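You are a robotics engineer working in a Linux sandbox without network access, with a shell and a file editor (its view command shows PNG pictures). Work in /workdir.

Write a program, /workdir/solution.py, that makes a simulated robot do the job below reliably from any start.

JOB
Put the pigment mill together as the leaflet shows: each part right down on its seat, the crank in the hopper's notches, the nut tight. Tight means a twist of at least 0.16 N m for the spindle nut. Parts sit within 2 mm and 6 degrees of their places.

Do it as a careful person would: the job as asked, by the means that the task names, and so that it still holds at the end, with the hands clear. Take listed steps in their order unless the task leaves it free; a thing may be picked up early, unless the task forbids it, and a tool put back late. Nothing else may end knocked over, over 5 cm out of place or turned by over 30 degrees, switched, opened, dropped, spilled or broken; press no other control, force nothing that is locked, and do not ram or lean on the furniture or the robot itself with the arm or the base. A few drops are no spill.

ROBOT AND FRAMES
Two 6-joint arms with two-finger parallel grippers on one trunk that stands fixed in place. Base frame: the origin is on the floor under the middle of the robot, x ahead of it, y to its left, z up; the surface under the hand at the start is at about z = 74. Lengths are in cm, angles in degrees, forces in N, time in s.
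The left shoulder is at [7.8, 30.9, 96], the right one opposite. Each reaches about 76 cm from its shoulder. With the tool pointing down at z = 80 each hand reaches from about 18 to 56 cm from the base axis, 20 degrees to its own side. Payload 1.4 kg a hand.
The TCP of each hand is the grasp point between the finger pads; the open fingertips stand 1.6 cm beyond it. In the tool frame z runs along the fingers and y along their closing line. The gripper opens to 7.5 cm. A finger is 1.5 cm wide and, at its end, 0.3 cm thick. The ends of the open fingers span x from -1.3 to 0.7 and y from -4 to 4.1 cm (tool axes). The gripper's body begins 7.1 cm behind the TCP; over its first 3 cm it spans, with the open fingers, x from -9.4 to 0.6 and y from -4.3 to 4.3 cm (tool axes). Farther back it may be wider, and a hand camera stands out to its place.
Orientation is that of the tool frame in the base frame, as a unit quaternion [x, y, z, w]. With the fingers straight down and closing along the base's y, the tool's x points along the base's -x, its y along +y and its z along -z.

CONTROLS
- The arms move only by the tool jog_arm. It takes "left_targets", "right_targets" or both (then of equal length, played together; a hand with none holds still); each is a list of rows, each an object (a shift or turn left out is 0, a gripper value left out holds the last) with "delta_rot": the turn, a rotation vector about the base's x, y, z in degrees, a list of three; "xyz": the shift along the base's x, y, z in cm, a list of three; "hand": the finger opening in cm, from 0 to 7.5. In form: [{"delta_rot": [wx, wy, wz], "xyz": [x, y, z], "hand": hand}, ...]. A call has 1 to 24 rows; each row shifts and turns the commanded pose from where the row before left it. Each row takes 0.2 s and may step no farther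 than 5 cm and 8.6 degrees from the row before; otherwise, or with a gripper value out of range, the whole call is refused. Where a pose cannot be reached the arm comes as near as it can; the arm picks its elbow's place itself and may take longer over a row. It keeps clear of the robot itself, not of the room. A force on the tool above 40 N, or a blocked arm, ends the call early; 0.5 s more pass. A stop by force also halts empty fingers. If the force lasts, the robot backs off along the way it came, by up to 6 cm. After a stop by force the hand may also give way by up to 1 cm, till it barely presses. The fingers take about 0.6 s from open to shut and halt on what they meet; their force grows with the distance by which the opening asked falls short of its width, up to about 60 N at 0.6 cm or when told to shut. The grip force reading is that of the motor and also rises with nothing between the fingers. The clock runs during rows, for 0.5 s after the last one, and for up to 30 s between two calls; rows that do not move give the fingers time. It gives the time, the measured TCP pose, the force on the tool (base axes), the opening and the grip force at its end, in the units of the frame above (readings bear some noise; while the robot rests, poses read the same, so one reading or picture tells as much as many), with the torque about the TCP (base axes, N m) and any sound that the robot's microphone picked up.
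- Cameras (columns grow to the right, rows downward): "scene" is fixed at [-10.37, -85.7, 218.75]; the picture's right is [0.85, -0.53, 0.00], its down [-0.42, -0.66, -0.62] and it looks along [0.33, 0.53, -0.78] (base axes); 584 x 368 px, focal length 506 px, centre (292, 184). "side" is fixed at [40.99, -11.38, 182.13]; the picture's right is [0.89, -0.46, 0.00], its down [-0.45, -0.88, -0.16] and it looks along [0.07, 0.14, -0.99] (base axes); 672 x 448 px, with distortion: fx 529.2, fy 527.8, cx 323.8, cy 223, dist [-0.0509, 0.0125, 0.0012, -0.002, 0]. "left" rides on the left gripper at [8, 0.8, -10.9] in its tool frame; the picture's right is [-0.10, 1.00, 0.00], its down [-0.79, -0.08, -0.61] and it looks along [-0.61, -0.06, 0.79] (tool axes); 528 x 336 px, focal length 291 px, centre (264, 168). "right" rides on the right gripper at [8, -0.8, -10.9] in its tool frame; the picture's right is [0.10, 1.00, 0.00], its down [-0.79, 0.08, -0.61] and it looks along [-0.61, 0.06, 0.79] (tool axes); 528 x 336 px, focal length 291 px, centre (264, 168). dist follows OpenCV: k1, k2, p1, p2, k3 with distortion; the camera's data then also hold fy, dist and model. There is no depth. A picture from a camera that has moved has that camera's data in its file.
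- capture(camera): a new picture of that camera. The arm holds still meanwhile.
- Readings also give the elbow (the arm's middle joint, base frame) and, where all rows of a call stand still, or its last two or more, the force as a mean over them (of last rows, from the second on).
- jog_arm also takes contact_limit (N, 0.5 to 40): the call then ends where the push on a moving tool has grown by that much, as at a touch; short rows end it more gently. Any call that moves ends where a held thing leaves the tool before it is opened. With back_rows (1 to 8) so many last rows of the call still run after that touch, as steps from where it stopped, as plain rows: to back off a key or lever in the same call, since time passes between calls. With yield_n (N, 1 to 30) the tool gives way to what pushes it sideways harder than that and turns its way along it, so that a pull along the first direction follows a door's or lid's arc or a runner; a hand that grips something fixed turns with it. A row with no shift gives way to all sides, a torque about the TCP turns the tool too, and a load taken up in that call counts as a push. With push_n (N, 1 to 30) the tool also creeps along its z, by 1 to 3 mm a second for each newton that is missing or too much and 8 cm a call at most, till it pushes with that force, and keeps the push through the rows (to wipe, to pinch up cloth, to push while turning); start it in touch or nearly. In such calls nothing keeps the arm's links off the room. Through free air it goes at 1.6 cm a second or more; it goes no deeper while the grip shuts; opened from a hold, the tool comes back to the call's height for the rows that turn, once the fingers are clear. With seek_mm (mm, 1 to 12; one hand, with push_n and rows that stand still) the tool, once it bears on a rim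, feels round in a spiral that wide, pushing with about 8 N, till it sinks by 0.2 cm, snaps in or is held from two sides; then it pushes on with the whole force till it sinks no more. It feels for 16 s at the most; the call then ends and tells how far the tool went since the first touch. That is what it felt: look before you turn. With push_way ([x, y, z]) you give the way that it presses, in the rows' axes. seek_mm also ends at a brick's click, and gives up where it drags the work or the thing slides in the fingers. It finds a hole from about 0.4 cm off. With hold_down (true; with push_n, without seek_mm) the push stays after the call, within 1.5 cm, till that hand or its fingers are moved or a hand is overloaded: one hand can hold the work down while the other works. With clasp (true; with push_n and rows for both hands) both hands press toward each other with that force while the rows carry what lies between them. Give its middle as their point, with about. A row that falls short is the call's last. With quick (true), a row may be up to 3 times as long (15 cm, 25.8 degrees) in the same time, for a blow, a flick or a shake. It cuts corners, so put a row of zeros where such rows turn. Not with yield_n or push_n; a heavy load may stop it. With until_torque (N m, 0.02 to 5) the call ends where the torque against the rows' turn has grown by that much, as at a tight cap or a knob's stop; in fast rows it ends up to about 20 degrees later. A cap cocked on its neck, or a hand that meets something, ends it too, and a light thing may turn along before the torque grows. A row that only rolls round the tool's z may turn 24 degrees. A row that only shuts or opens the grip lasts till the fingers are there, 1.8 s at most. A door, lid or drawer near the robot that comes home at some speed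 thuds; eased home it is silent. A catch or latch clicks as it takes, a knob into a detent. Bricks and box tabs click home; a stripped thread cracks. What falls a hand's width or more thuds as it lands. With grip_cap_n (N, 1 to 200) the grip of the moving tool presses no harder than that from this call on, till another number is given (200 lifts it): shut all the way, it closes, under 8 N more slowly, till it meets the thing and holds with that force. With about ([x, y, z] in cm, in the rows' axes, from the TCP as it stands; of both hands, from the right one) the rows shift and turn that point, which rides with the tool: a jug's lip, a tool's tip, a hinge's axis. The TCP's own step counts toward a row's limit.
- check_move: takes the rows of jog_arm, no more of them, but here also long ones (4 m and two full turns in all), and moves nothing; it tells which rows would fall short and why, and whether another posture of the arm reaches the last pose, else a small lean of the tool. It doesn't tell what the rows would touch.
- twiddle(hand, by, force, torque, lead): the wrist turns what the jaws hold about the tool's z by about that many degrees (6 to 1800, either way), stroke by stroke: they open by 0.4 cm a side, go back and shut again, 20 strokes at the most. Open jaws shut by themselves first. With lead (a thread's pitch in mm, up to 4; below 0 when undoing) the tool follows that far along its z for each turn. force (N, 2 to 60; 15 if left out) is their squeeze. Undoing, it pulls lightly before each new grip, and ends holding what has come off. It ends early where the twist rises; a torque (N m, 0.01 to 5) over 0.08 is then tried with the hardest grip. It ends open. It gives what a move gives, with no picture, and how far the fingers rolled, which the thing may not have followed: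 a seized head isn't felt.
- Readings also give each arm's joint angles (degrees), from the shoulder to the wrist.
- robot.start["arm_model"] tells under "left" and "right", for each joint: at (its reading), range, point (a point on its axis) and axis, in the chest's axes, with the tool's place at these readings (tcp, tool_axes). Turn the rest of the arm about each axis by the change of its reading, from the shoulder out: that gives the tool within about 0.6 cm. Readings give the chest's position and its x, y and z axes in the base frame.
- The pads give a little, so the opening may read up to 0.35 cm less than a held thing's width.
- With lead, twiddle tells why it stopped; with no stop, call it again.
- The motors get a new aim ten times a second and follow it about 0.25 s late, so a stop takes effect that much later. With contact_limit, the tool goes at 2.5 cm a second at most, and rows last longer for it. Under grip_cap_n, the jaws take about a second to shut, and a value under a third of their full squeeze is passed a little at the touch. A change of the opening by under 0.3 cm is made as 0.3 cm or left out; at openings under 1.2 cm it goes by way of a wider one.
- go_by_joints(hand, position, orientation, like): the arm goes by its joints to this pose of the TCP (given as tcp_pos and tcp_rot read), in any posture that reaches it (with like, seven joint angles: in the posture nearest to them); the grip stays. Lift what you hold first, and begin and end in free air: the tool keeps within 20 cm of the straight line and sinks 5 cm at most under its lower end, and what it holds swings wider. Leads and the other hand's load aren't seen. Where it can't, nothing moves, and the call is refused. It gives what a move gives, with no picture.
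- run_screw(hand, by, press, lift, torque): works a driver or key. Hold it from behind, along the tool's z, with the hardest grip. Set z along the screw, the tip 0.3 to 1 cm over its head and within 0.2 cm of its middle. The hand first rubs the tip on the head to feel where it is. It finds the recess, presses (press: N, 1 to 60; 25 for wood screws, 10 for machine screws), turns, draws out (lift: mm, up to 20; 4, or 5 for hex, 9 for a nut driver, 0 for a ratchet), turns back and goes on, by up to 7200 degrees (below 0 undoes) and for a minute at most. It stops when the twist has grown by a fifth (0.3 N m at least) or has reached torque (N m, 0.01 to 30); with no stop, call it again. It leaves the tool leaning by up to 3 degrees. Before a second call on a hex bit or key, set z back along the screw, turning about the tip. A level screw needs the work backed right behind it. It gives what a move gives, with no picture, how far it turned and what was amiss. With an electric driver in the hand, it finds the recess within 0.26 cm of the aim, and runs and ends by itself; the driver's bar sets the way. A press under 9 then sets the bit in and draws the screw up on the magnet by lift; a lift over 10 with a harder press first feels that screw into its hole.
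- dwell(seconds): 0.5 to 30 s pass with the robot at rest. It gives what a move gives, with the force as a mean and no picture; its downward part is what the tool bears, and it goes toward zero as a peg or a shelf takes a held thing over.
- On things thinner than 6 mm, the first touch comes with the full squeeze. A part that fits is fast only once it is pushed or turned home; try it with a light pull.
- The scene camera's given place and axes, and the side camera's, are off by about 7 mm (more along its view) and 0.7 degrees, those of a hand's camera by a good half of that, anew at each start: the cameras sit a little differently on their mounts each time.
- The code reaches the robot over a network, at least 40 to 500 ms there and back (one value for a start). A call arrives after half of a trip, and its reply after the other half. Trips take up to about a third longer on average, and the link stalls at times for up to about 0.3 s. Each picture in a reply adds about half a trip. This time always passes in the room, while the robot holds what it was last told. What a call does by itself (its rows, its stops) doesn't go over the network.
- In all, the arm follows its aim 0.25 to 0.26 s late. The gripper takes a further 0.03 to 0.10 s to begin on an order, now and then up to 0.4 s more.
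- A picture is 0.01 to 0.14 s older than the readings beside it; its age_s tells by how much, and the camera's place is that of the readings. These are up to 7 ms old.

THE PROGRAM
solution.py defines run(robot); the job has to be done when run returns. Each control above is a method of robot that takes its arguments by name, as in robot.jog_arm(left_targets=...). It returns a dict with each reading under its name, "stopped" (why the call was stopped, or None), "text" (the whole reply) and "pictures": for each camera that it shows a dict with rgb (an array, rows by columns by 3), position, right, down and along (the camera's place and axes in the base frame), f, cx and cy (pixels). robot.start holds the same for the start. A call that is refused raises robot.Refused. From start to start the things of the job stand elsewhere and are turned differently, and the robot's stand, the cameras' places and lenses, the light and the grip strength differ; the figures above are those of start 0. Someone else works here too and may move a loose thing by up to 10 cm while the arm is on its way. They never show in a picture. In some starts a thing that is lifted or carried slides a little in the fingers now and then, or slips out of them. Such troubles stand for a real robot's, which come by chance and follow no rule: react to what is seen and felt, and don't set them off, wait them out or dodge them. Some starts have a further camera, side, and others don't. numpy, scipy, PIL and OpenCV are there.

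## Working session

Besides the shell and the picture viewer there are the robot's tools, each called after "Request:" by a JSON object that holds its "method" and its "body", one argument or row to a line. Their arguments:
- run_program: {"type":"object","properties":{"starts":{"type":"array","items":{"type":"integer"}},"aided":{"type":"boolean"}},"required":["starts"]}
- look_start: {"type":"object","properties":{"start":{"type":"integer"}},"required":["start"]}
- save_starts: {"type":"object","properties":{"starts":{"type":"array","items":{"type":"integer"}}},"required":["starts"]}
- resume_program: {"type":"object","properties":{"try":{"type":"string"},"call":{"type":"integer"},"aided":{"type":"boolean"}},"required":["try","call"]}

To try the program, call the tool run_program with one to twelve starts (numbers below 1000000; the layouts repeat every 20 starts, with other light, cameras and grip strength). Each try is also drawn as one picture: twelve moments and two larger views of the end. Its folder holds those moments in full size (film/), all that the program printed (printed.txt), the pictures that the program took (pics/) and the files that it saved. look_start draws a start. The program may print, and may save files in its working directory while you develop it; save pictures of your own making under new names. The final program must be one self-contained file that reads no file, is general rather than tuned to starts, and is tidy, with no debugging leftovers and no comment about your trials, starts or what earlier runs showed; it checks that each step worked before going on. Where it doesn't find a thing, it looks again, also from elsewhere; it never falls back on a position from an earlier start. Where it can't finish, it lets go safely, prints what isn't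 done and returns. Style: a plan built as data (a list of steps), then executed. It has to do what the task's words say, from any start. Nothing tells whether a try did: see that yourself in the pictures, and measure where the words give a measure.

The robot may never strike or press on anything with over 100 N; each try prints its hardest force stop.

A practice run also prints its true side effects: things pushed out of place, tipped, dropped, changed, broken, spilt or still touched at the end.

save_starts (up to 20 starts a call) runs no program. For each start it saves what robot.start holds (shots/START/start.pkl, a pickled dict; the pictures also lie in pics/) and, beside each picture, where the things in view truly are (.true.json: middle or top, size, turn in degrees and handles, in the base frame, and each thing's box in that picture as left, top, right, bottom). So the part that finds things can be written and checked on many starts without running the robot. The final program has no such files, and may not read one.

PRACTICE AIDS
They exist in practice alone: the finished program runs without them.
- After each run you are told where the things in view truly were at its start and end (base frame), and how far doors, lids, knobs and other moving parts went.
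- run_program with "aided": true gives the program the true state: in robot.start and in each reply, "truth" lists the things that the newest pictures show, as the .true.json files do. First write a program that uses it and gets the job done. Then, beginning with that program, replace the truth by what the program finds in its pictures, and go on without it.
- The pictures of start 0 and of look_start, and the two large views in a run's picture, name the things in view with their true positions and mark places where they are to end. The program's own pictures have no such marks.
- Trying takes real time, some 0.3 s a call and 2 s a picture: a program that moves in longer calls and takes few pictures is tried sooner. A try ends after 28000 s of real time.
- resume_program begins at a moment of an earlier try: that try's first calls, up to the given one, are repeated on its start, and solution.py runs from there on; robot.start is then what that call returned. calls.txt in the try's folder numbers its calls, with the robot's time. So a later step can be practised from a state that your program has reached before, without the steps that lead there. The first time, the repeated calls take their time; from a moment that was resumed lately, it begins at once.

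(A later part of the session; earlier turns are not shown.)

```bash
cd /workdir; awk '/SAVED 4/{f=1} f' runs/023_start121/dbg.txt | cut -c1-210 | head -150
```

```text
[ 301  304.2] SAVED 4
[ 301  304.2] PLAN spindle nut right [14.44 40.   10.  ] TRUE [51.4, -29.0, 76.0] yaw -90.0 tilt 0 foot 75.3
[ 302  304.2] 76 left watch mill 0.68 beds 0.52 runn 0.66 copp 0.65 cran 0.66 spin 0.53
[ 308  313.0] 77 right approach mill 0.55/0.66 beds 0.36 runn 0.51 Y:spin -4 spin 0.60/0.68
[ 315  319.3] 78 right approach mill 0.59 beds 0.44 runn 0.49 spin 0.65/0.71
[ 318  321.8] 79 right approach mill 0.54/0.70 spin 0.62/0.71
[ 326  329.4] 80 right carry mill 0.60 beds 0.42 runn 0.53 spin 0.67
[ 327  332.8]    STOPPED stopped in row 7 (right hand): the held thing left the tool; the commanded pose is now the
[ 327  332.8] PRINT Trouble with the spindle nut: the right hand was stopped: stopped in row 7 (right hand): the held thing left the tool; the commanded pose is now the measured one.
[ 334  340.2] 81 right find mill 0.72 beds 0.53 runn 0.69 copp 0.70 cran 0.71 S:spin 0.55@[ 54.8 -31.7  74.8] y-3 t0
[ 334  340.2] PLAN spindle nut right [ 9.36 40.   20.  ] TRUE [53.1, -32.9, 76.0] yaw 133.0 tilt 180 foot 75.3
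[ 335  340.2] 82 left watch mill 0.66 beds 0.54 runn 0.65 copp 0.65 cran 0.68 spin 0.24! S:spin 0.00
[ 341  347.7] 83 right approach mill 0.48 Y:spin -3 spin 0.23/0.48
[ 348  353.8] 84 right approach spin 0.50
[ 352  357.1] 85 right approach spin 0.54
[ 365  369.7] 86 right carry spin 0.45/0.42
[ 370  377.1] 87 right confirm mill 0.54 runn 0.56 copp 0.57 cran 0.64 spin 0.46
[ 371  377.1] 88 left confirm mill 0.63 beds 0.51 runn 0.65 copp 0.64 cran 0.70 spin 0.23!
[ 371  377.1]    spindle nut rel [ 0.02 -0.18 16.14] yaw 18.7 (mill 1.9) tilt [-0.79  0.5 ] TRUE [54.8, -2.0, 92.5] yaw 153.0 tilt 172 foot 91.4 F [-0.8 -1.2 -0.8] w 3.08
[ 377  382.5] 89 right confirm mill 0.57 runn 0.58 copp 0.58 cran 0.64 spin 0.47
[ 378  382.5] 90 left confirm mill 0.64 beds 0.50 runn 0.66 copp 0.66 cran 0.70 spin 0.20?
[ 378  382.5]    spindle nut rel [-0.08 -0.13 14.53] yaw 18.4 (mill 1.9) tilt [ 0.43 -0.38] TRUE [54.7, -2.0, 90.8] yaw 154.0 tilt 175 foot 89.9 F [-3.  -1.9 -2.7] w 3.08
[ 382  386.2] 91 right confirm mill 0.61 runn 0.62 copp 0.63 cran 0.67 spin 0.51
[ 383  386.2] 92 left confirm mill 0.64 beds 0.51 runn 0.66 copp 0.65 cran 0.68 spin 0.28?
[ 383  386.2]    spindle nut rel [ 0.08 -0.09 14.63] yaw 18.4 (mill 1.9) tilt [ 0.21 -0.34] TRUE [54.9, -1.9, 90.9] yaw 154.0 tilt 175 foot 90.0 F [ 0.9 -1.1  1.6] w 3.08
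[ 390  392.5] 93 right confirm mill 0.61 runn 0.64 copp 0.62 cran 0.68 spin 0.49
[ 391  392.5] 94 left confirm mill 0.62 beds 0.50 runn 0.65 copp 0.64 cran 0.69 spin 0.24?
[ 391  392.5]    spindle nut rel [ 0.05 -0.   14.43] yaw 18.6 (mill 1.8) tilt [ 0.12 -0.05] TRUE [54.9, -1.8, 90.7] yaw 154.0 tilt 175 foot 89.8 F [ 1.3 -0.1 -3.1] w 3.08
[ 394  396.3]     sink 13.21 behind 0.0 [-0.26 -0.13] [5.8 4.5 0.6]
[ 396  397.1] 95 right confirm mill 0.63 runn 0.63 copp 0.61 cran 0.60 spin 0.45
[ 397  397.1] 96 left confirm mill 0.62 beds 0.54 runn 0.63 copp 0.62 cran 0.67 spin 0.30?
[ 397  397.1]    spindle nut rel [-0.24 -0.15 13.2 ] yaw 21.5 (mill 1.9) tilt [-0.35  0.27] TRUE [54.6, -2.0, 89.5] yaw 153.0 tilt 174 foot 88.5 F [6.4 4.1 0.6] w 3.08
[ 398  399.3]     sink 12.82 behind 0.0 [-0.26 -0.13] [5.8 4.6 0.2]
[ 399  400.9]     swing hd -0.2 z 13.063 F [-7.4 -4.4 -2.5] T [0.01 0.04 0.02] w 3.08 36.3 {'cran': -99.0, 'spin': 125.0, 'mill': -90.0}
[ 405  409.2] 97 right regrip_nut mill 0.41 Y:runn -8 runn 0.53 copp 0.52 cran 0.55 spin 0.12!
[ 405  409.2] PRINT Trouble with the spindle nut: lost sight of the nut.
[ 412  418.3] 98 left watch mill 0.61 beds 0.56 runn 0.62 copp 0.60 cran 0.65 spin 0.17!
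[ 413  418.3] 99 right confirm mill 0.49 runn 0.63 copp 0.63 cran 0.60 Y:spin -7 spin 0.20/0.42/0.47
[ 414  418.3] 100 left confirm mill 0.64 beds 0.56 runn 0.64 copp 0.63 cran 0.68 Y:spin -7 spin 0.32/0.38!
[ 420  427.9] 101 right reach_in mill 0.60 runn 0.66 copp 0.65 cran 0.67 spin 0.44
[ 427  435.7] 102 right regrip_nut mill 0.53 Y:runn -8 runn 0.58 copp 0.59 cran 0.58 spin 0.45
[ 432  444.4]     swing hd -7.7 z 11.954 F [-4.9 -4.6 -0.1] T [0.03 0.   0.04] w 3.11 16.1 {'cran': -99.0, 'spin': 51.0, 'mill': -90.0}
[ 435  448.2] SAVED 5
[ 439  452.8] 103 left watch mill 0.63 beds 0.53 runn 0.67 copp 0.66 cran 0.71 spin 0.27!
[ 440  452.8] 104 left crank_error mill 0.64 beds 0.52 Y:runn -8 runn 0.67 copp 0.66 cran 0.70 spin 0.31!
[ 444  459.5] 105 right watch mill 0.69 beds 0.59 runn 0.70 copp 0.70 cran 0.75 spin 0.33!
[ 445  459.5] 106 right crank_error mill 0.69 beds 0.56 Y:runn -8 runn 0.69 copp 0.71 cran 0.75 spin 0.33!
[ 445  459.5] CRANKERR [9.2  9.72] {'beds': -90.0, 'runn': -10.0, 'copp': -100.0, 'cran': -99.0, 'spin': 50.0, 'mill': -90.0, 'kit ': -90.0, 'leaf': -96.0}
[ 451  466.8] 107 right reach_in mill 0.68 beds 0.64 runn 0.68 copp 0.69 cran 0.74 spin 0.41
[ 455  474.0]     swing hd 33.3 z 11.968 F [-6.2 -1.5 -0.4] T [ 0.01 -0.06 -0.07] w 1.71 11.9 {'cran': -86.0, 'spin': 63.0, 'mill': -90.0}
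[ 456  475.0]     swing hd 30.7 z 11.968 F [ 3.7  2.  -0.2] T [0.01 0.02 0.15] w 1.71 12.5 {'cran': -88.0, 'spin': 61.0, 'mill': -90.0}
[ 462  480.5] 108 left watch mill 0.56/0.65 beds 0.65 runn 0.67 copp 0.66 cran 0.69 spin 0.38
[ 463  480.5] 109 left crank_error mill 0.66 beds 0.64 Y:runn -88 runn 0.68 copp 0.66 cran 0.68 spin 0.41
[ 467  485.6] 110 right watch mill 0.67 beds 0.63 runn 0.66 copp 0.68 cran 0.72 spin 0.37
[ 468  485.6] 111 right crank_error mill 0.70 beds 0.63 Y:runn -88 runn 0.68 copp 0.67 cran 0.73 spin 0.35!
[ 468  485.6] CRANKERR [-0.66 -0.85] {'beds': -90.0, 'runn': -1.0, 'copp': -89.0, 'cran': -88.0, 'spin': 60.0, 'mill': -90.0, 'kit ': -90.0, 'leaf': -96.0}
[ 468  485.6] SAVED 6
[ 475  495.6] 112 right reach_in mill 0.62 runn 0.67 copp 0.65 cran 0.68 spin 0.40
[ 483  503.9] 113 right regrip_nut mill 0.56 Y:runn -88 runn 0.58 copp 0.57 cran 0.55 spin 0.48
[ 488  517.8]     swing hd -8.0 z 11.919 F [-5.6 -4.3  1.2] T [0.06 0.03 0.04] w 3.11 15.9 {'cran': -97.0, 'spin': -13.0, 'mill': -90.0}
[ 493  523.0] 114 right regrip_nut mill 0.46/0.54 Y:runn -88 runn 0.55 copp 0.55 cran 0.53 spin 0.47
[ 497  532.5] PRINT Trouble with the spindle nut: the spindle nut is not in the right hand.
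[ 504  540.5] 115 left watch mill 0.61 beds 0.63 runn 0.63 copp 0.63 cran 0.70 spin 0.36
[ 505  540.5] 116 right confirm mill 0.54 runn 0.56 copp 0.52 cran 0.72 Y:spin -7 spin 0.31/0.42/0.54
[ 506  540.5] 117 left confirm mill 0.65 beds 0.66 runn 0.64 copp 0.64 cran 0.71 Y:spin -7 spin 0.44/0.36
[ 511  549.4] 118 right find mill 0.65 beds 0.61 runn 0.59 copp 0.56 cran 0.67 S:spin 0.00
[ 515  553.7] 119 right find mill 0.63 beds 0.58 runn 0.56 copp 0.54 cran 0.63 S:spin 0.00
[ 519  558.6] 120 right find mill 0.71 beds 0.68 runn 0.61 copp 0.59 cran 0.58 S:spin 0.00
[ 524  566.2] 121 left find mill 0.70 beds 0.75 runn 0.62 copp 0.59 cran 0.62 S:spin 0.00
[ 528  570.7] 122 right find mill 0.73 beds 0.72 runn 0.64 copp 0.65 cran 0.68 S:spin 0.27
[ 531  574.5] 123 left find mill 0.68 beds 0.71 runn 0.60 copp 0.55 cran 0.59 S:spin 0.00
[ 534  577.8] 124 right find mill 0.67 beds 0.55 runn 0.59 copp 0.53 cran 0.58 S:spin 0.00
[ 537  581.1] 125 left find mill 0.68 beds 0.63 runn 0.53 S:spin 0.00
[ 540  584.5] 126 right find mill 0.74 beds 0.66 runn 0.55 S:spin 0.00
[ 544  588.8] 127 left find mill 0.67 beds 0.61 runn 0.57 copp 0.56 cran 0.59 S:spin 0.00
[ 548  593.6] 128 right find mill 0.56/0.64 beds 0.56 runn 0.48 copp 0.46 cran 0.49 S:spin 0.00
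[ 552  599.2] 129 left find S:spin 0.00
[ 556  604.1] 130 right find S:spin 0.00
[ 559  608.4] 131 left find mill 0.67 beds 0.74 runn 0.63 copp 0.61 cran 0.65 S:spin 0.00
[ 562  613.3] 132 right find mill 0.66 beds 0.67 runn 0.63 copp 0.58 cran 0.65 S:spin 0.28
[ 562  613.3] PRINT Trouble with the spindle nut: cannot find the spindle nut.
[ 566  617.8] 133 right find mill 0.69 beds 0.56 runn 0.62 copp 0.60 cran 0.69 S:spin 0.00
[ 570  622.0] 134 right find mill 0.67 beds 0.62 runn 0.60 copp 0.58 cran 0.67 S:spin 0.30
[ 575  629.1] 135 right find mill 0.73 beds 0.60 runn 0.65 copp 0.63 cran 0.62 S:spin 0.00
[ 579  636.1] 136 left find mill 0.74 beds 0.75 runn 0.69 copp 0.65 cran 0.65 S:spin 0.00
[ 583  640.5] 137 right find mill 0.75 beds 0.67 runn 0.69 copp 0.70 cran 0.72 S:spin 0.00
[ 586  643.9] 138 left find mill 0.74 beds 0.66 runn 0.70 copp 0.62 cran 0.62 S:spin 0.00
[ 589  647.1] 139 right find mill 0.72 beds 0.55 runn 0.65 copp 0.61 cran 0.67 S:spin 0.00
[ 592  650.5] 140 left find mill 0.72 beds 0.68 runn 0.62 copp 0.48 cran 0.48 S:spin 0.00
[ 595  653.8] 141 right find mill 0.74 beds 0.61 runn 0.55 S:spin 0.00
[ 599  658.1] 142 left find mill 0.73 beds 0.61 runn 0.64 copp 0.60 cran 0.64 S:spin 0.00
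[ 603  662.8] 143 right find mill 0.62 beds 0.63 runn 0.54 copp 0.51 cran 0.56 S:spin 0.00
[ 607  668.3] 144 left find S:spin 0.00
[ 611  673.2] 145 right find S:spin 0.00
[ 614  677.5] 146 left find mill 0.67 beds 0.77 runn 0.62 copp 0.60 cran 0.64 S:spin 0.00
[ 618  683.3] 147 right find mill 0.67 beds 0.65 runn 0.61 copp 0.59 cran 0.60 S:spin 0.23
[ 618  683.3] PRINT Trouble with the spindle nut: cannot find the spindle nut.
[ 622  687.9] 148 right find mill 0.69 beds 0.62 runn 0.64 copp 0.65 cran 0.71 S:spin 0.00
[ 626  692.2] 149 right find mill 0.68 beds 0.61 runn 0.60 copp 0.60 cran 0.69 S:spin 0.32
[ 631  699.4] 150 right find mill 0.74 beds 0.66 runn 0.66 copp 0.66 cran 0.67 S:spin 0.00
[ 636  707.2] 151 left find mill 0.71 beds 0.72 runn 0.66 copp 0.65 cran 0.69 S:spin 0.00
[ 640  711.8] 152 right find mill 0.76 beds 0.68 runn 0.68 copp 0.70 cran 0.72 S:spin 0.00
[ 643  715.2] 153 left find mill 0.71 beds 0.64 runn 0.69 copp 0.65 cran 0.67 S:spin 0.00
[ 647  719.2] 154 right find mill 0.70 beds 0.60 runn 0.61 copp 0.58 cran 0.63 S:spin 0.00
[ 650  722.5] 155 left find mill 0.71 beds 0.68 runn 0.64 copp 0.66 cran 0.63 S:spin 0.00
[ 653  725.9] 156 right find mill 0.74 beds 0.63 runn 0.54 S:spin 0.00
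[ 657  730.3] 157 left find mill 0.73 beds 0.59 runn 0.66 copp 0.59 cran 0.64 S:spin 0.00
[ 661  734.9] 158 right find mill 0.65 beds 0.57 runn 0.57 copp 0.56 cran 0.60 S:spin 0.00
[ 665  740.5] 159 left find S:spin 0.00
[ 669  745.4] 160 right find S:spin 0.00
[ 672  749.7] 161 left find mill 0.67 beds 0.77 runn 0.63 copp 0.61 cran 0.65 S:spin 0.00
[ 675  754.7] 162 right find mill 0.68 beds 0.66 runn 0.64 copp 0.61 cran 0.61 S:spin 0.25
[ 675  754.7] PRINT Trouble with the spindle nut: cannot find the spindle nut.
[ 679  759.1] 163 right find mill 0.68 beds 0.60 runn 0.63 copp 0.63 cran 0.69 S:spin 0.00
[ 683  763.3] 164 right find mill 0.68 beds 0.60 runn 0.61 copp 0.61 cran 0.69 S:spin 0.26
[ 688  770.5] 165 right find mill 0.74 beds 0.64 runn 0.65 copp 0.63 cran 0.61 S:spin 0.00
[ 693  778.3] 166 left find mill 0.74 beds 0.74 runn 0.69 copp 0.72 cran 0.72 S:spin 0.00
[ 697  782.8] 167 right find mill 0.75 beds 0.65 runn 0.69 copp 0.71 cran 0.71 S:spin 0.00
[ 701  787.2] 168 left find mill 0.74 beds 0.61 runn 0.74 copp 0.66 cran 0.67 S:spin 0.00
[ 704  790.4] 169 right find mill 0.72 beds 0.58 runn 0.65 copp 0.61 cran 0.64 S:spin 0.00
[ 707  793.7] 170 left find mill 0.72 beds 0.68 runn 0.65 copp 0.66 cran 0.63 S:spin 0.00
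[ 710  797.1] 171 right find mill 0.74 beds 0.59 runn 0.62 S:spin 0.00
[ 714  801.5] 172 left find mill 0.74 beds 0.62 runn 0.66 copp 0.61 cran 0.64 S:spin 0.00
[ 718  806.1] 173 right find mill 0.65 beds 0.66 runn 0.57 copp 0.56 cran 0.61 S:spin 0.00
[ 722  811.8] 174 left find S:spin 0.00
[ 726  816.9] 175 right find S:spin 0.00
[ 729  821.1] 176 left find mill 0.67 beds 0.78 runn 0.63 copp 0.62 cran 0.66 S:spin 0.00
[ 732  826.2] 177 right find mill 0.67 beds 0.63 runn 0.62 copp 0.60 cran 0.59 S:spin 0.28
[ 732  826.2] PRINT Trouble with the spindle nut: cannot find the spindle nut.
[ 736  830.6] 178 right find mill 0.70 beds 0.64 runn 0.66 copp 0.66 cran 0.72 S:spin 0.00
[ 740  834.8] 179 right find mill 0.69 beds 0.61 runn 0.62 copp 0.60 cran 0.68 S:spin 0.00
[ 745  841.9] 180 right find mill 0.73 beds 0.60 runn 0.65 copp 0.64 cran 0.63 S:spin 0.00
[ 750  849.8] 181 left find mill 0.74 beds 0.74 runn 0.66 copp 0.71 cran 0.71 S:spin 0.00
[ 754  854.4] 182 right find mill 0.76 beds 0.70 runn 0.67 copp 0.69 cran 0.69 S:spin 0.00
[ 757  858.0] 183 left find mill 0.73 beds 0.67 runn 0.69 copp 0.58 cran 0.60 S:spin 0.00
[ 760  861.1] 184 right find mill 0.72 beds 0.65 runn 0.62 copp 0.60 cran 0.63 S:spin 0.00
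[ 763  864.5] 185 left find mill 0.72 beds 0.69 runn 0.67 copp 0.63 cran 0.59 S:spin 0.00
[ 767  868.8] 186 right find mill 0.75 beds 0.62 runn 0.64 S:spin 0.00
[ 771  873.1] 187 left find mill 0.73 beds 0.58 runn 0.66 copp 0.61 cran 0.63 S:spin 0.00
[ 775  877.7] 188 right find mill 0.65 beds 0.57 runn 0.58 copp 0.57 cran 0.61 S:spin 0.00
[ 779  883.3] 189 left find S:spin 0.00
[ 782  887.4] 190 right find S:spin 0.00
[ 786  892.5] 191 left find mill 0.67 beds 0.77 runn 0.61 copp 0.59 cran 0.63 S:spin 0.00
[ 789  897.4] 192 right find mill 0.68 beds 0.68 runn 0.63 copp 0.61 cran 0.61 S:spin 0.29
[ 789  897.4] PRINT Trouble with the spindle nut: cannot find the spindle nut.
[ 793  901.8] 193 right find mill 0.71 beds 0.56 runn 0.68 copp 0.66 cran 0.72 S:spin 0.00
[ 797  905.8] 194 right find mill 0.69 beds 0.56 runn 0.63 copp 0.62 cran 0.68 S:spin 0.20
[ 802  913.0] 195 right find mill 0.72 beds 0.63 runn 0.63 copp 0.64 cran 0.61 S:spin 0.00
[ 807  920.9] 196 left find mill 0.74 beds 0.73 runn 0.69 copp 0.70 cran 0.69 S:spin 0.00
[ 811  925.3] 197 right find mill 0.75 beds 0.69 runn 0.68 copp 0.70 cran 0.72 S:spin 0.00
```

```bash
cd /workdir; awk '/SAVED 6/{f=1} f' runs/023_start123/dbg.txt | cut -c1-190 | head -40; echo; awk '/SAVED 4/{f=1} f' runs/023_start113/dbg.txt | grep -v confirm | cut -c1-190 | awk 'NR>8' | head -110
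```

```text
[ 636  816.1] SAVED 6
[ 643  826.9] 124 right reach_in mill 0.60 runn 0.57 copp 0.56 cran 0.63 spin 0.62
[ 651  836.0] 125 right regrip_nut mill 0.54 Y:runn -91 runn 0.51 copp 0.47 cran 0.49 spin 0.55
[ 654  848.9]     swing hd -10.3 z 12.606 F [-6.6 -6.2  2.1] T [0.04 0.02 0.08] w 3.13 17.3 {'cran': -90.0, 'spin': 113.0, 'mill': -90.0}
[ 659  855.6] 126 right regrip_nut mill 0.53 beds 0.13? Y:runn -91 runn 0.50 copp 0.48 cran 0.48 spin 0.56
[ 662  866.8]     swing hd -9.8 z 12.605 F [-6.3 -5.2  2.1] T [0.06 0.05 0.09] w 3.06 16.0 {'cran': -90.0, 'spin': 39.0, 'mill': -90.0}
[ 666  872.9] 127 right regrip_nut mill 0.42/0.50 beds 0.22? Y:runn -91 runn 0.43 copp 0.42 cran 0.43 spin 0.47
[ 669  884.4]     swing hd -7.6 z 12.604 F [-6.6 -3.8  5.5] T [0.01 0.04 0.1 ] w 3.13 16.5 {'cran': -85.0, 'spin': -33.0, 'mill': -90.0}
[ 674  891.2] 128 right regrip_nut mill 0.42/0.51 beds 0.29? Y:runn -90 runn 0.47 copp 0.46 cran 0.48 spin 0.52
[ 679  902.0]    STOPPED stopped in row 13 (right hand): the torque grew by the amount asked; the commanded pose is
[ 679  902.0]     swing hd 28.1 z 12.594 F [2.6 0.8 1.6] T [0.04 0.08 0.06] w 3.06 17.6 {'cran': -84.0, 'spin': -70.0, 'mill': -90.0}
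[ 684  906.5] 129 right regrip_nut mill 0.51 beds 0.20? Y:runn -90 runn 0.52 copp 0.53 cran 0.58 spin 0.51
[ 688  912.2]     swing hd 47.0 z 12.574 F [6.2 1.8 2.2] T [0.07 0.11 0.28] w 3.09 25.1 {'cran': -84.0, 'spin': -70.0, 'mill': -90.0}
[ 689  913.2]     swing hd 45.7 z 12.574 F [4.3 1.6 0.3] T [0.02 0.08 0.28] w 3.09 24.9 {'cran': -84.0, 'spin': -70.0, 'mill': -90.0}
[ 690  914.1]     swing hd 44.7 z 12.574 F [7.1 2.4 0.3] T [-0.01  0.07  0.29] w 3.09 25.8 {'cran': -84.0, 'spin': -71.0, 'mill': -90.0}
[ 691  914.9]     swing hd 43.4 z 12.574 F [5.  3.1 0.3] T [0.02 0.08 0.3 ] w 3.13 26.5 {'cran': -84.0, 'spin': -71.0, 'mill': -90.0}
[ 692  915.8]     swing hd 41.8 z 12.574 F [ 6.2  4.1 -1.1] T [0.01 0.06 0.25] w 3.09 25.6 {'cran': -84.0, 'spin': -71.0, 'mill': -90.0}
[ 693  917.1]     swing hd 39.7 z 12.574 F [ 2.8  0.6 -2.4] T [0.01 0.06 0.19] w 3.09 28.9 {'cran': -84.0, 'spin': -71.0, 'mill': -90.0}
[ 694  918.0]     swing hd 37.8 z 12.574 F [ 6.8  3.5 -0.8] T [-0.07  0.05  0.1 ] w 3.09 28.6 {'cran': -84.0, 'spin': -71.0, 'mill': -91.0}
[ 695  918.9]     swing hd 35.3 z 12.574 F [6.  3.6 0. ] T [-0.03  0.05  0.  ] w 3.06 26.7 {'cran': -84.0, 'spin': -71.0, 'mill': -91.0}
[ 696  919.8]     swing hd 33.4 z 12.574 F [ 3.9  1.6 -0.1] T [0.01 0.07 0.19] w 3.03 24.9 {'cran': -84.0, 'spin': -71.0, 'mill': -91.0}
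[ 697  920.9]     swing hd 31.6 z 12.574 F [-1.  -1.3 -3.7] T [ 0.09 -0.02  0.22] w 3.03 28.9 {'cran': -84.0, 'spin': -71.0, 'mill': -91.0}
[ 698  921.7]     swing hd 30.1 z 12.574 F [-4.1 -3.3 -3. ] T [0.13 0.07 0.28] w 3.03 29.0 {'cran': -84.0, 'spin': -71.0, 'mill': -91.0}
[ 699  922.5]     swing hd 28.6 z 12.574 F [-1.2 -2.  -3.4] T [0.07 0.05 0.33] w 3.03 28.6 {'cran': -84.0, 'spin': -72.0, 'mill': -91.0}
[ 700  923.4]     swing hd 26.8 z 12.574 F [-2.9 -4.2  0.6] T [0.15 0.11 0.36] w 3.03 29.0 {'cran': -84.0, 'spin': -73.0, 'mill': -91.0}
[ 701  924.3]     swing hd 25.4 z 12.574 F [-1.2 -2.3 -0.5] T [0.15 0.05 0.3 ] w 3.03 28.7 {'cran': -84.0, 'spin': -74.0, 'mill': -91.0}
[ 702  925.2]     swing hd 23.7 z 12.574 F [-3.7 -4.5 -0.5] T [0.15 0.09 0.35] w 3.03 29.5 {'cran': -84.0, 'spin': -76.0, 'mill': -91.0}
[ 703  926.0]     swing hd 22.1 z 12.574 F [-1.5 -2.8  0. ] T [0.24 0.13 0.36] w 3.03 30.1 {'cran': -84.0, 'spin': -77.0, 'mill': -91.0}
[ 704  926.9]     swing hd 20.3 z 12.574 F [-3.7 -4.7 -0.5] T [0.19 0.12 0.37] w 3.03 29.7 {'cran': -84.0, 'spin': -79.0, 'mill': -91.0}
[ 705  927.8]     swing hd 18.7 z 12.574 F [-2.8 -5.5  0.4] T [0.24 0.13 0.34] w 3.03 29.4 {'cran': -84.0, 'spin': -80.0, 'mill': -91.0}
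[ 706  928.6]     swing hd 16.9 z 12.574 F [-4.  -5.6 -0.3] T [0.23 0.08 0.42] w 3.03 30.1 {'cran': -84.0, 'spin': -82.0, 'mill': -91.0}
[ 707  929.5]     swing hd 17.0 z 12.574 F [4.6 3.1 0.3] T [ 0.03  0.08 -0.03] w 3.03 30.8 {'cran': -84.0, 'spin': -82.0, 'mill': -91.0}
[ 707  929.5] SNUG True idle 0.08499999999999999
[ 710  933.9] SAVED 7
[ 712  934.7] 130 left inspect mill 0.66 beds 0.65 runn 0.61 copp 0.56 cran 0.49 spin 0.52
[ 713  934.7] 131 right inspect mill 0.53 runn 0.53 copp 0.53 cran 0.63 spin 0.55
[ 713  934.7] SAVED 8
[ 713  934.7] PRINT The mill is put together.

[ 363  431.5]    spindle nut rel [ 0.04 -0.14 14.39] yaw 12.9 (mill -0.4) tilt [-0.03  0.4 ] TRUE [54.6, -2.1, 90.4] yaw -79.0 tilt 0 foot 89.6 F [-0.6 -0.7 -0.2] w 3.02
[ 368  436.3]    spindle nut rel [-0.13  0.12 14.33] yaw 13.4 (mill -0.4) tilt [0.07 0.19] TRUE [54.4, -1.9, 90.3] yaw -79.0 tilt 0 foot 89.6 F [4.1 3.9 0.2] w 3.02
[ 381  449.2]    spindle nut rel [ 0.12 -0.05 14.7 ] yaw 12.8 (mill -0.4) tilt [ 0.12 -0.29] TRUE [54.6, -2.0, 90.7] yaw -80.0 tilt 0 foot 89.9 F [-3.8 -2.7 -0.8] w 3.02
[ 385  454.9]     sink 13.21 behind 0.0 [-0.03  0.01] [-2.3 -1.2 11.1]
[ 388  455.9]    spindle nut rel [-0.04 -0.01 13.29] yaw 13.0 (mill -0.4) tilt [0.22 0.37] TRUE [54.5, -2.0, 89.3] yaw -79.0 tilt 0 foot 88.5 F [-1.7 -1.6 10.2] w 3.02
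[ 391  460.8]     sink 13.05 behind 0.09 [ 0.02 -0.01] [-5.8 -4.5 17.9]
[ 392  462.6]     swing hd -3.7 z 13.083 F [-10.6  -6.3  14.2] T [0.4  0.13 0.06] w 3.02 39.3 {'cran': -72.0, 'spin': -109.0, 'mill': -90.0}
[ 398  473.6] 92 right regrip_nut mill 0.48/0.58 Y:runn 14 runn 0.56 copp 0.55 cran 0.60 spin 0.66
[ 403  484.8]     swing hd -5.0 z 13.26 F [-4.2 -4.9  1.6] T [-0.12  0.03  0.06] w 3.13 19.1 {'cran': -68.0, 'spin': 180.0, 'mill': -90.0}
[ 408  491.6] 93 right regrip_nut mill 0.54 Y:runn 15 runn 0.57 copp 0.57 cran 0.60 spin 0.55
[ 414  502.6]     swing hd -6.7 z 13.247 F [-4.5 -3.9  0.5] T [-0.03  0.02  0.09] w 3.1 19.6 {'cran': -68.0, 'spin': 105.0, 'mill': -90.0}
[ 419  509.4] 94 right regrip_nut mill 0.55 Y:runn 16 runn 0.58 copp 0.57 cran 0.63 spin 0.57
[ 425  520.3]     swing hd -7.3 z 13.229 F [-5.8 -4.5  1. ] T [0.04 0.07 0.09] w 3.02 17.0 {'cran': -68.0, 'spin': 37.0, 'mill': -90.0}
[ 430  527.5] 95 right regrip_nut mill 0.59 Y:runn 16 runn 0.61 copp 0.60 cran 0.65 spin 0.56
[ 434  537.6]     swing hd -7.5 z 13.213 F [-4.6 -4.   1.9] T [-0.09  0.05  0.12] w 3.13 19.4 {'cran': -68.0, 'spin': -35.0, 'mill': -90.0}
[ 439  544.8] 96 right regrip_nut mill 0.57 Y:runn 17 runn 0.59 copp 0.58 cran 0.62 spin 0.59
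[ 444  555.8]     swing hd -6.9 z 13.189 F [-5.6 -4.4  1.7] T [0.03 0.08 0.07] w 3.06 19.2 {'cran': -68.0, 'spin': -108.0, 'mill': -90.0}
[ 449  562.7] 97 right regrip_nut mill 0.55 Y:runn 17 runn 0.56 copp 0.55 cran 0.60 spin 0.61
[ 454  573.7]     swing hd -7.3 z 13.163 F [-4.9 -3.   1.8] T [-0.06  0.06  0.1 ] w 3.13 17.4 {'cran': -68.0, 'spin': -180.0, 'mill': -90.0}
[ 459  580.6] 98 right regrip_nut mill 0.58 Y:runn 17 runn 0.59 copp 0.58 cran 0.61 spin 0.59
[ 465  591.7]     swing hd -7.8 z 13.139 F [-4.8 -4.6  2.3] T [-0.03  0.05  0.05] w 3.1 19.8 {'cran': -68.0, 'spin': 106.0, 'mill': -90.0}
[ 470  598.9] 99 right regrip_nut mill 0.57 Y:runn 17 runn 0.61 copp 0.60 cran 0.65 spin 0.55
[ 473  607.6]     swing hd -7.6 z 13.111 F [-5.2 -3.4  3.4] T [-0.09  0.02  0.07] w 3.06 18.4 {'cran': -68.0, 'spin': 37.0, 'mill': -90.0}
[ 478  614.9] 100 right regrip_nut mill 0.59 Y:runn 17 runn 0.59 copp 0.57 cran 0.61 spin 0.61
[ 483  625.0]     swing hd -8.0 z 13.092 F [-4.7 -3.4  0.1] T [-0.02  0.05  0.11] w 3.13 18.6 {'cran': -68.0, 'spin': -35.0, 'mill': -90.0}
[ 488  631.8] 101 right regrip_nut mill 0.59 Y:runn 17 runn 0.60 copp 0.59 cran 0.63 spin 0.58
[ 491  641.1]     swing hd -8.1 z 13.068 F [-3.7 -3.6  2.4] T [-0.12  0.1   0.07] w 3.06 18.8 {'cran': -68.0, 'spin': -109.0, 'mill': -90.0}
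[ 496  647.9] 102 right regrip_nut mill 0.58 Y:runn 17 runn 0.61 copp 0.60 cran 0.66 spin 0.54
[ 499  656.6]     swing hd -7.7 z 13.044 F [-5.1 -2.9 -0.1] T [-0.08  0.03  0.11] w 3.13 17.6 {'cran': -68.0, 'spin': 179.0, 'mill': -90.0}
[ 504  663.2] 103 right regrip_nut mill 0.59 Y:runn 17 runn 0.60 copp 0.58 cran 0.62 spin 0.55
[ 509  673.5]     swing hd -8.0 z 13.02 F [-3.9 -4.1  0. ] T [-0.03  0.    0.06] w 3.1 19.6 {'cran': -68.0, 'spin': 105.0, 'mill': -90.0}
[ 514  680.0] 104 right regrip_nut mill 0.56 Y:runn 17 runn 0.58 copp 0.57 cran 0.60 spin 0.58
[ 519  691.3]     swing hd -8.3 z 12.995 F [-4.3 -3.7  0.7] T [-0.06 -0.02  0.1 ] w 3.1 18.7 {'cran': -68.0, 'spin': 34.0, 'mill': -90.0}
[ 524  698.1] 105 right regrip_nut mill 0.57 Y:runn 17 runn 0.57 copp 0.56 cran 0.64 spin 0.60
[ 526  706.3]     swing hd -9.0 z 12.972 F [-4.4 -4.1  0.8] T [-0.09  0.03  0.11] w 3.13 16.0 {'cran': -68.0, 'spin': -39.0, 'mill': -90.0}
[ 531  713.1] 106 right regrip_nut mill 0.56 Y:runn 17 runn 0.57 copp 0.56 cran 0.60 spin 0.58
[ 536  724.0]     swing hd -8.3 z 12.946 F [-1.5 -1.6  0.2] T [-0.07  0.07  0.08] w 3.06 20.2 {'cran': -68.0, 'spin': -112.0, 'mill': -90.0}
[ 541  730.4] 107 right regrip_nut mill 0.56 Y:runn 17 runn 0.59 copp 0.58 cran 0.62 spin 0.57
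[ 546  740.5]     swing hd -7.9 z 12.917 F [-5.8 -3.   0.1] T [-0.09  0.04  0.1 ] w 3.13 16.8 {'cran': -68.0, 'spin': 177.0, 'mill': -90.0}
[ 551  747.5] 108 right regrip_nut mill 0.57 Y:runn 17 runn 0.57 copp 0.57 cran 0.61 spin 0.61
[ 554  756.6]     swing hd -7.8 z 12.897 F [-4.4 -4.4  0.2] T [-0.03  0.06  0.09] w 3.06 19.2 {'cran': -68.0, 'spin': 102.0, 'mill': -90.0}
[ 559  763.4] 109 right regrip_nut mill 0.58 Y:runn 17 runn 0.59 copp 0.60 cran 0.66 spin 0.58
[ 562  772.6]     swing hd -9.1 z 12.879 F [-5.  -4.7  2.4] T [-0.11 -0.01  0.12] w 3.1 16.6 {'cran': -68.0, 'spin': 30.0, 'mill': -90.0}
[ 567  779.9] 110 right regrip_nut mill 0.59 beds 0.24? Y:runn 17 runn 0.63 copp 0.61 cran 0.63 spin 0.57
[ 570  788.5]     swing hd -7.4 z 12.857 F [-5.6 -4.8  3.4] T [-0.01  0.07  0.1 ] w 3.1 19.1 {'cran': -67.0, 'spin': -44.0, 'mill': -90.0}
[ 575  795.8] 111 right regrip_nut mill 0.58 Y:runn 17 runn 0.59 copp 0.58 cran 0.61 spin 0.61
[ 580  806.6]     swing hd -7.8 z 12.835 F [-4.3 -4.8 -0.2] T [-0.02 -0.03  0.13] w 3.06 18.4 {'cran': -67.0, 'spin': -113.0, 'mill': -90.0}
[ 585  813.5] 112 right regrip_nut mill 0.58 Y:runn 17 runn 0.60 copp 0.60 cran 0.63 spin 0.55
[ 588  822.6]     swing hd -7.9 z 12.809 F [-4.8 -3.4  1.9] T [-0.13  0.03  0.07] w 3.13 17.2 {'cran': -67.0, 'spin': 173.0, 'mill': -90.0}
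[ 593  829.4] 113 right regrip_nut mill 0.58 Y:runn 17 runn 0.61 copp 0.61 cran 0.64 spin 0.58
[ 598  839.5]     swing hd -8.1 z 12.783 F [-4.1 -5.2 -0.3] T [0.07 0.1  0.07] w 3.06 20.1 {'cran': -67.0, 'spin': 100.0, 'mill': -90.0}
[ 603  846.3] 114 right regrip_nut mill 0.59 Y:runn 17 runn 0.60 copp 0.60 cran 0.63 spin 0.59
[ 608  856.2]     swing hd -8.3 z 12.758 F [-4.4 -3.9  0.4] T [-0.07  0.02  0.13] w 3.13 16.9 {'cran': -67.0, 'spin': 27.0, 'mill': -90.0}
[ 613  863.2] 115 right regrip_nut mill 0.59 Y:runn 17 runn 0.59 copp 0.60 cran 0.63 spin 0.60
[ 616  871.8]     swing hd -7.9 z 12.731 F [-6.2 -3.3  3.4] T [0.   0.02 0.1 ] w 3.06 19.5 {'cran': -67.0, 'spin': -47.0, 'mill': -90.0}
[ 621  879.1] 116 right regrip_nut mill 0.59 Y:runn 17 runn 0.60 copp 0.61 cran 0.63 spin 0.59
[ 624  888.5]     swing hd -9.3 z 12.706 F [-4.7 -5.2  1.2] T [-0.17 -0.1   0.08] w 3.02 17.9 {'cran': -67.0, 'spin': -114.0, 'mill': -90.0}
[ 629  895.5] 117 right regrip_nut mill 0.54 beds 0.21? Y:runn 18 runn 0.58 copp 0.59 cran 0.61 spin 0.44
[ 634  905.8]     swing hd -6.9 z 12.709 F [-4.9 -4.4  3.9] T [-0.05  0.03  0.07] w 3.17 20.2 {'cran': -65.0, 'spin': 174.0, 'mill': -90.0}
[ 639  913.1] 118 right regrip_nut mill 0.54 Y:runn 18 runn 0.59 copp 0.60 cran 0.63 spin 0.41
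[ 642  922.5]     swing hd -7.8 z 12.693 F [-7.3 -3.9  4.4] T [0.   0.04 0.11] w 3.06 19.6 {'cran': -64.0, 'spin': 100.0, 'mill': -90.0}
[ 647  929.8] 119 right regrip_nut mill 0.53 beds 0.33? Y:runn 19 runn 0.59 copp 0.61 cran 0.64 spin 0.33!
[ 647  929.8] PRINT Trouble with the spindle nut: lost sight of the nut.
[ 654  941.0] 120 left watch mill 0.47/0.53 beds 0.53 runn 0.40 copp 0.44 cran 0.44 spin 0.40
[ 662  953.0] 123 right reach_in mill 0.60 runn 0.64 copp 0.62 cran 0.71 spin 0.57
[ 670  963.0] 124 right regrip_nut mill 0.57 Y:runn 20 runn 0.58 copp 0.59 cran 0.62 spin 0.61
[ 674  973.3]     swing hd -7.3 z 12.605 F [-4.9 -3.2  3.7] T [-0.09  0.02  0.15] w 3.13 19.1 {'cran': -63.0, 'spin': 28.0, 'mill': -90.0}
[ 677  978.7] SAVED 5
[ 681  984.0] 125 left watch mill 0.48 beds 0.54 runn 0.49 copp 0.51 cran 0.56 spin 0.51
[ 682  984.0] 126 left crank_error mill 0.52 beds 0.53 Y:runn 21 runn 0.52 copp 0.54 cran 0.59 spin 0.49
[ 686  992.3] 127 right watch mill 0.62 beds 0.54 runn 0.61 copp 0.63 cran 0.69 spin 0.48
[ 687  992.3] 128 right crank_error mill 0.61 beds 0.52 Y:runn 22 runn 0.61 copp 0.64 cran 0.69 spin 0.48
[ 687  992.3] CRANKERR [-24.54 -21.73] {'beds': -88.0, 'runn': -68.0, 'copp': -65.0, 'cran': -63.0, 'spin': 28.0, 'mill': -90.0, 'kit ': -90.0, 'leaf': -100.0}
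[ 692 1000.0] 129 right reach_in mill 0.60 beds 0.44 runn 0.61 copp 0.62 cran 0.71 spin 0.52
[ 697 1010.4]     swing hd 7.9 z 12.577 F [3.  1.7 2.6] T [0.   0.05 0.1 ] w 1.73 13.0 {'cran': -89.0, 'spin': 28.0, 'mill': -90.0}
[ 700 1013.6]     swing hd 10.1 z 12.577 F [-4.3 -2.1  1.5] T [-0.04 -0.03 -0.11] w 1.69 12.5 {'cran': -88.0, 'spin': 28.0, 'mill': -90.0}
[ 706 1020.0] 130 left watch mill 0.35/0.56 beds 0.52 runn 0.55 copp 0.57 cran 0.63 spin 0.49
[ 707 1020.0] 131 left crank_error mill 0.58 beds 0.55 Y:runn -89 runn 0.56 copp 0.57 cran 0.63 spin 0.52
[ 711 1027.3] 132 right watch mill 0.63 beds 0.56 runn 0.60 copp 0.64 cran 0.72 spin 0.55
[ 712 1027.3] 133 right crank_error mill 0.63 beds 0.53 Y:runn -89 runn 0.60 copp 0.62 cran 0.72 spin 0.50
[ 712 1027.3] CRANKERR [-0.25 -0.28] {'beds': -89.0, 'runn': -85.0, 'copp': -87.0, 'cran': -87.0, 'spin': 28.0, 'mill': -90.0, 'kit ': -90.0, 'leaf': -100.0}
[ 712 1027.3] SAVED 6
[ 718 1038.6] 134 right reach_in mill 0.57 runn 0.54 copp 0.49 cran 0.59 spin 0.61
[ 728 1050.5] 135 right regrip_nut mill 0.52 Y:runn -89 runn 0.53 copp 0.51 cran 0.50 spin 0.56
[ 731 1061.7]     swing hd -9.6 z 12.578 F [-6.7 -4.6  3.4] T [-0.04  0.04  0.08] w 3.1 18.1 {'cran': -87.0, 'spin': -46.0, 'mill': -90.0}
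[ 736 1069.0] 136 right regrip_nut mill 0.42/0.53 Y:runn -89 runn 0.52 copp 0.46 cran 0.51 spin 0.61
[ 741 1081.0]    STOPPED stopped in row 10 (right hand): the torque grew by the amount asked; the commanded pose is
[ 741 1081.0]     swing hd 38.4 z 12.563 F [-5.6 -2.5  0.5] T [ 0.11 -0.05 -0.1 ] w 3.02 16.2 {'cran': -84.0, 'spin': -64.0, 'mill': -90.0}
[ 746 1085.8] 137 right regrip_nut mill 0.54 Y:runn -89 runn 0.57 copp 0.51 cran 0.58 spin 0.51
[ 751 1093.5]     swing hd 48.0 z 12.55 F [4.9 0.8 2. ] T [-0.04  0.03  0.24] w 3.1 29.5 {'cran': -84.0, 'spin': -64.0, 'mill': -90.0}
[ 752 1094.5]     swing hd 46.7 z 12.55 F [4.  1.5 2.9] T [-0.09  0.04  0.22] w 3.1 29.6 {'cran': -84.0, 'spin': -64.0, 'mill': -90.0}
[ 753 1095.5]     swing hd 45.0 z 12.55 F [3.6 0.9 4.1] T [-0.03  0.11  0.21] w 3.1 28.7 {'cran': -84.0, 'spin': -64.0, 'mill': -90.0}
[ 754 1096.4]     swing hd 43.3 z 12.55 F [4.1 0.7 3.2] T [0.01 0.14 0.17] w 3.06 27.7 {'cran': -84.0, 'spin': -64.0, 'mill': -90.0}
[ 755 1097.4]     swing hd 41.6 z 12.55 F [3.8 0.9 3.2] T [-0.06  0.1   0.2 ] w 3.06 27.1 {'cran': -84.0, 'spin': -64.0, 'mill': -90.0}
[ 756 1098.4]     swing hd 40.2 z 12.55 F [3.7 0.1 3.8] T [0.   0.14 0.24] w 3.06 27.0 {'cran': -84.0, 'spin': -64.0, 'mill': -90.0}
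[ 757 1099.5]     swing hd 38.8 z 12.55 F [1.9 0.  2.9] T [-0.01  0.16  0.26] w 3.06 27.4 {'cran': -84.0, 'spin': -65.0, 'mill': -90.0}
[ 758 1100.5]     swing hd 37.5 z 12.55 F [ 0.1 -0.2  3.3] T [-0.03  0.1   0.26] w 3.06 26.8 {'cran': -84.0, 'spin': -66.0, 'mill': -90.0}
[ 759 1101.5]     swing hd 35.8 z 12.55 F [ 2.5 -0.2  6.3] T [0.08 0.19 0.27] w 3.06 27.4 {'cran': -84.0, 'spin': -68.0, 'mill': -90.0}
[ 760 1102.5]     swing hd 34.3 z 12.55 F [-4.5 -3.8  2.7] T [0.12 0.09 0.3 ] w 3.06 26.5 {'cran': -84.0, 'spin': -69.0, 'mill': -90.0}
[ 761 1103.5]     swing hd 32.7 z 12.55 F [-4.8 -5.6 -0.2] T [0.17 0.08 0.31] w 3.06 26.9 {'cran': -84.0, 'spin': -70.0, 'mill': -90.0}
[ 762 1104.5]     swing hd 31.1 z 12.55 F [-5.8 -5.4 -0.1] T [0.2  0.09 0.34] w 3.06 26.5 {'cran': -84.0, 'spin': -72.0, 'mill': -90.0}
[ 763 1105.5]     swing hd 29.7 z 12.55 F [-3.2 -4.  -0.3] T [0.15 0.16 0.32] w 3.02 26.6 {'cran': -84.0, 'spin': -73.0, 'mill': -90.0}
[ 764 1106.5]     swing hd 28.3 z 12.55 F [-3.6 -4.2  0.4] T [0.12 0.05 0.38] w 3.02 26.5 {'cran': -84.0, 'spin': -74.0, 'mill': -90.0}
[ 765 1107.5]     swing hd 27.0 z 12.55 F [-5.4 -4.5  0.5] T [0.14 0.05 0.38] w 3.02 26.8 {'cran': -84.0, 'spin': -76.0, 'mill': -90.0}
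[ 766 1108.5]     swing hd 25.5 z 12.55 F [-4.4 -4.9  0.6] T [0.14 0.06 0.37] w 3.02 26.8 {'cran': -84.0, 'spin': -77.0, 'mill': -90.0}
[ 767 1109.5]     swing hd 23.8 z 12.55 F [-0.9 -3.   1.6] T [0.14 0.18 0.35] w 3.02 26.7 {'cran': -84.0, 'spin': -79.0, 'mill': -90.0}
[ 768 1110.5]     swing hd 22.1 z 12.55 F [-6.  -6.2  2.5] T [0.2  0.14 0.42] w 3.06 26.5 {'cran': -84.0, 'spin': -80.0, 'mill': -90.0}
[ 769 1111.5]     swing hd 22.0 z 12.55 F [1.7 1.1 4.3] T [-0.05  0.24 -0.01] w 3.02 27.0 {'cran': -84.0, 'spin': -80.0, 'mill': -91.0}
[ 769 1111.5] SNUG True idle 0.08
[ 772 1115.9] SAVED 7
```

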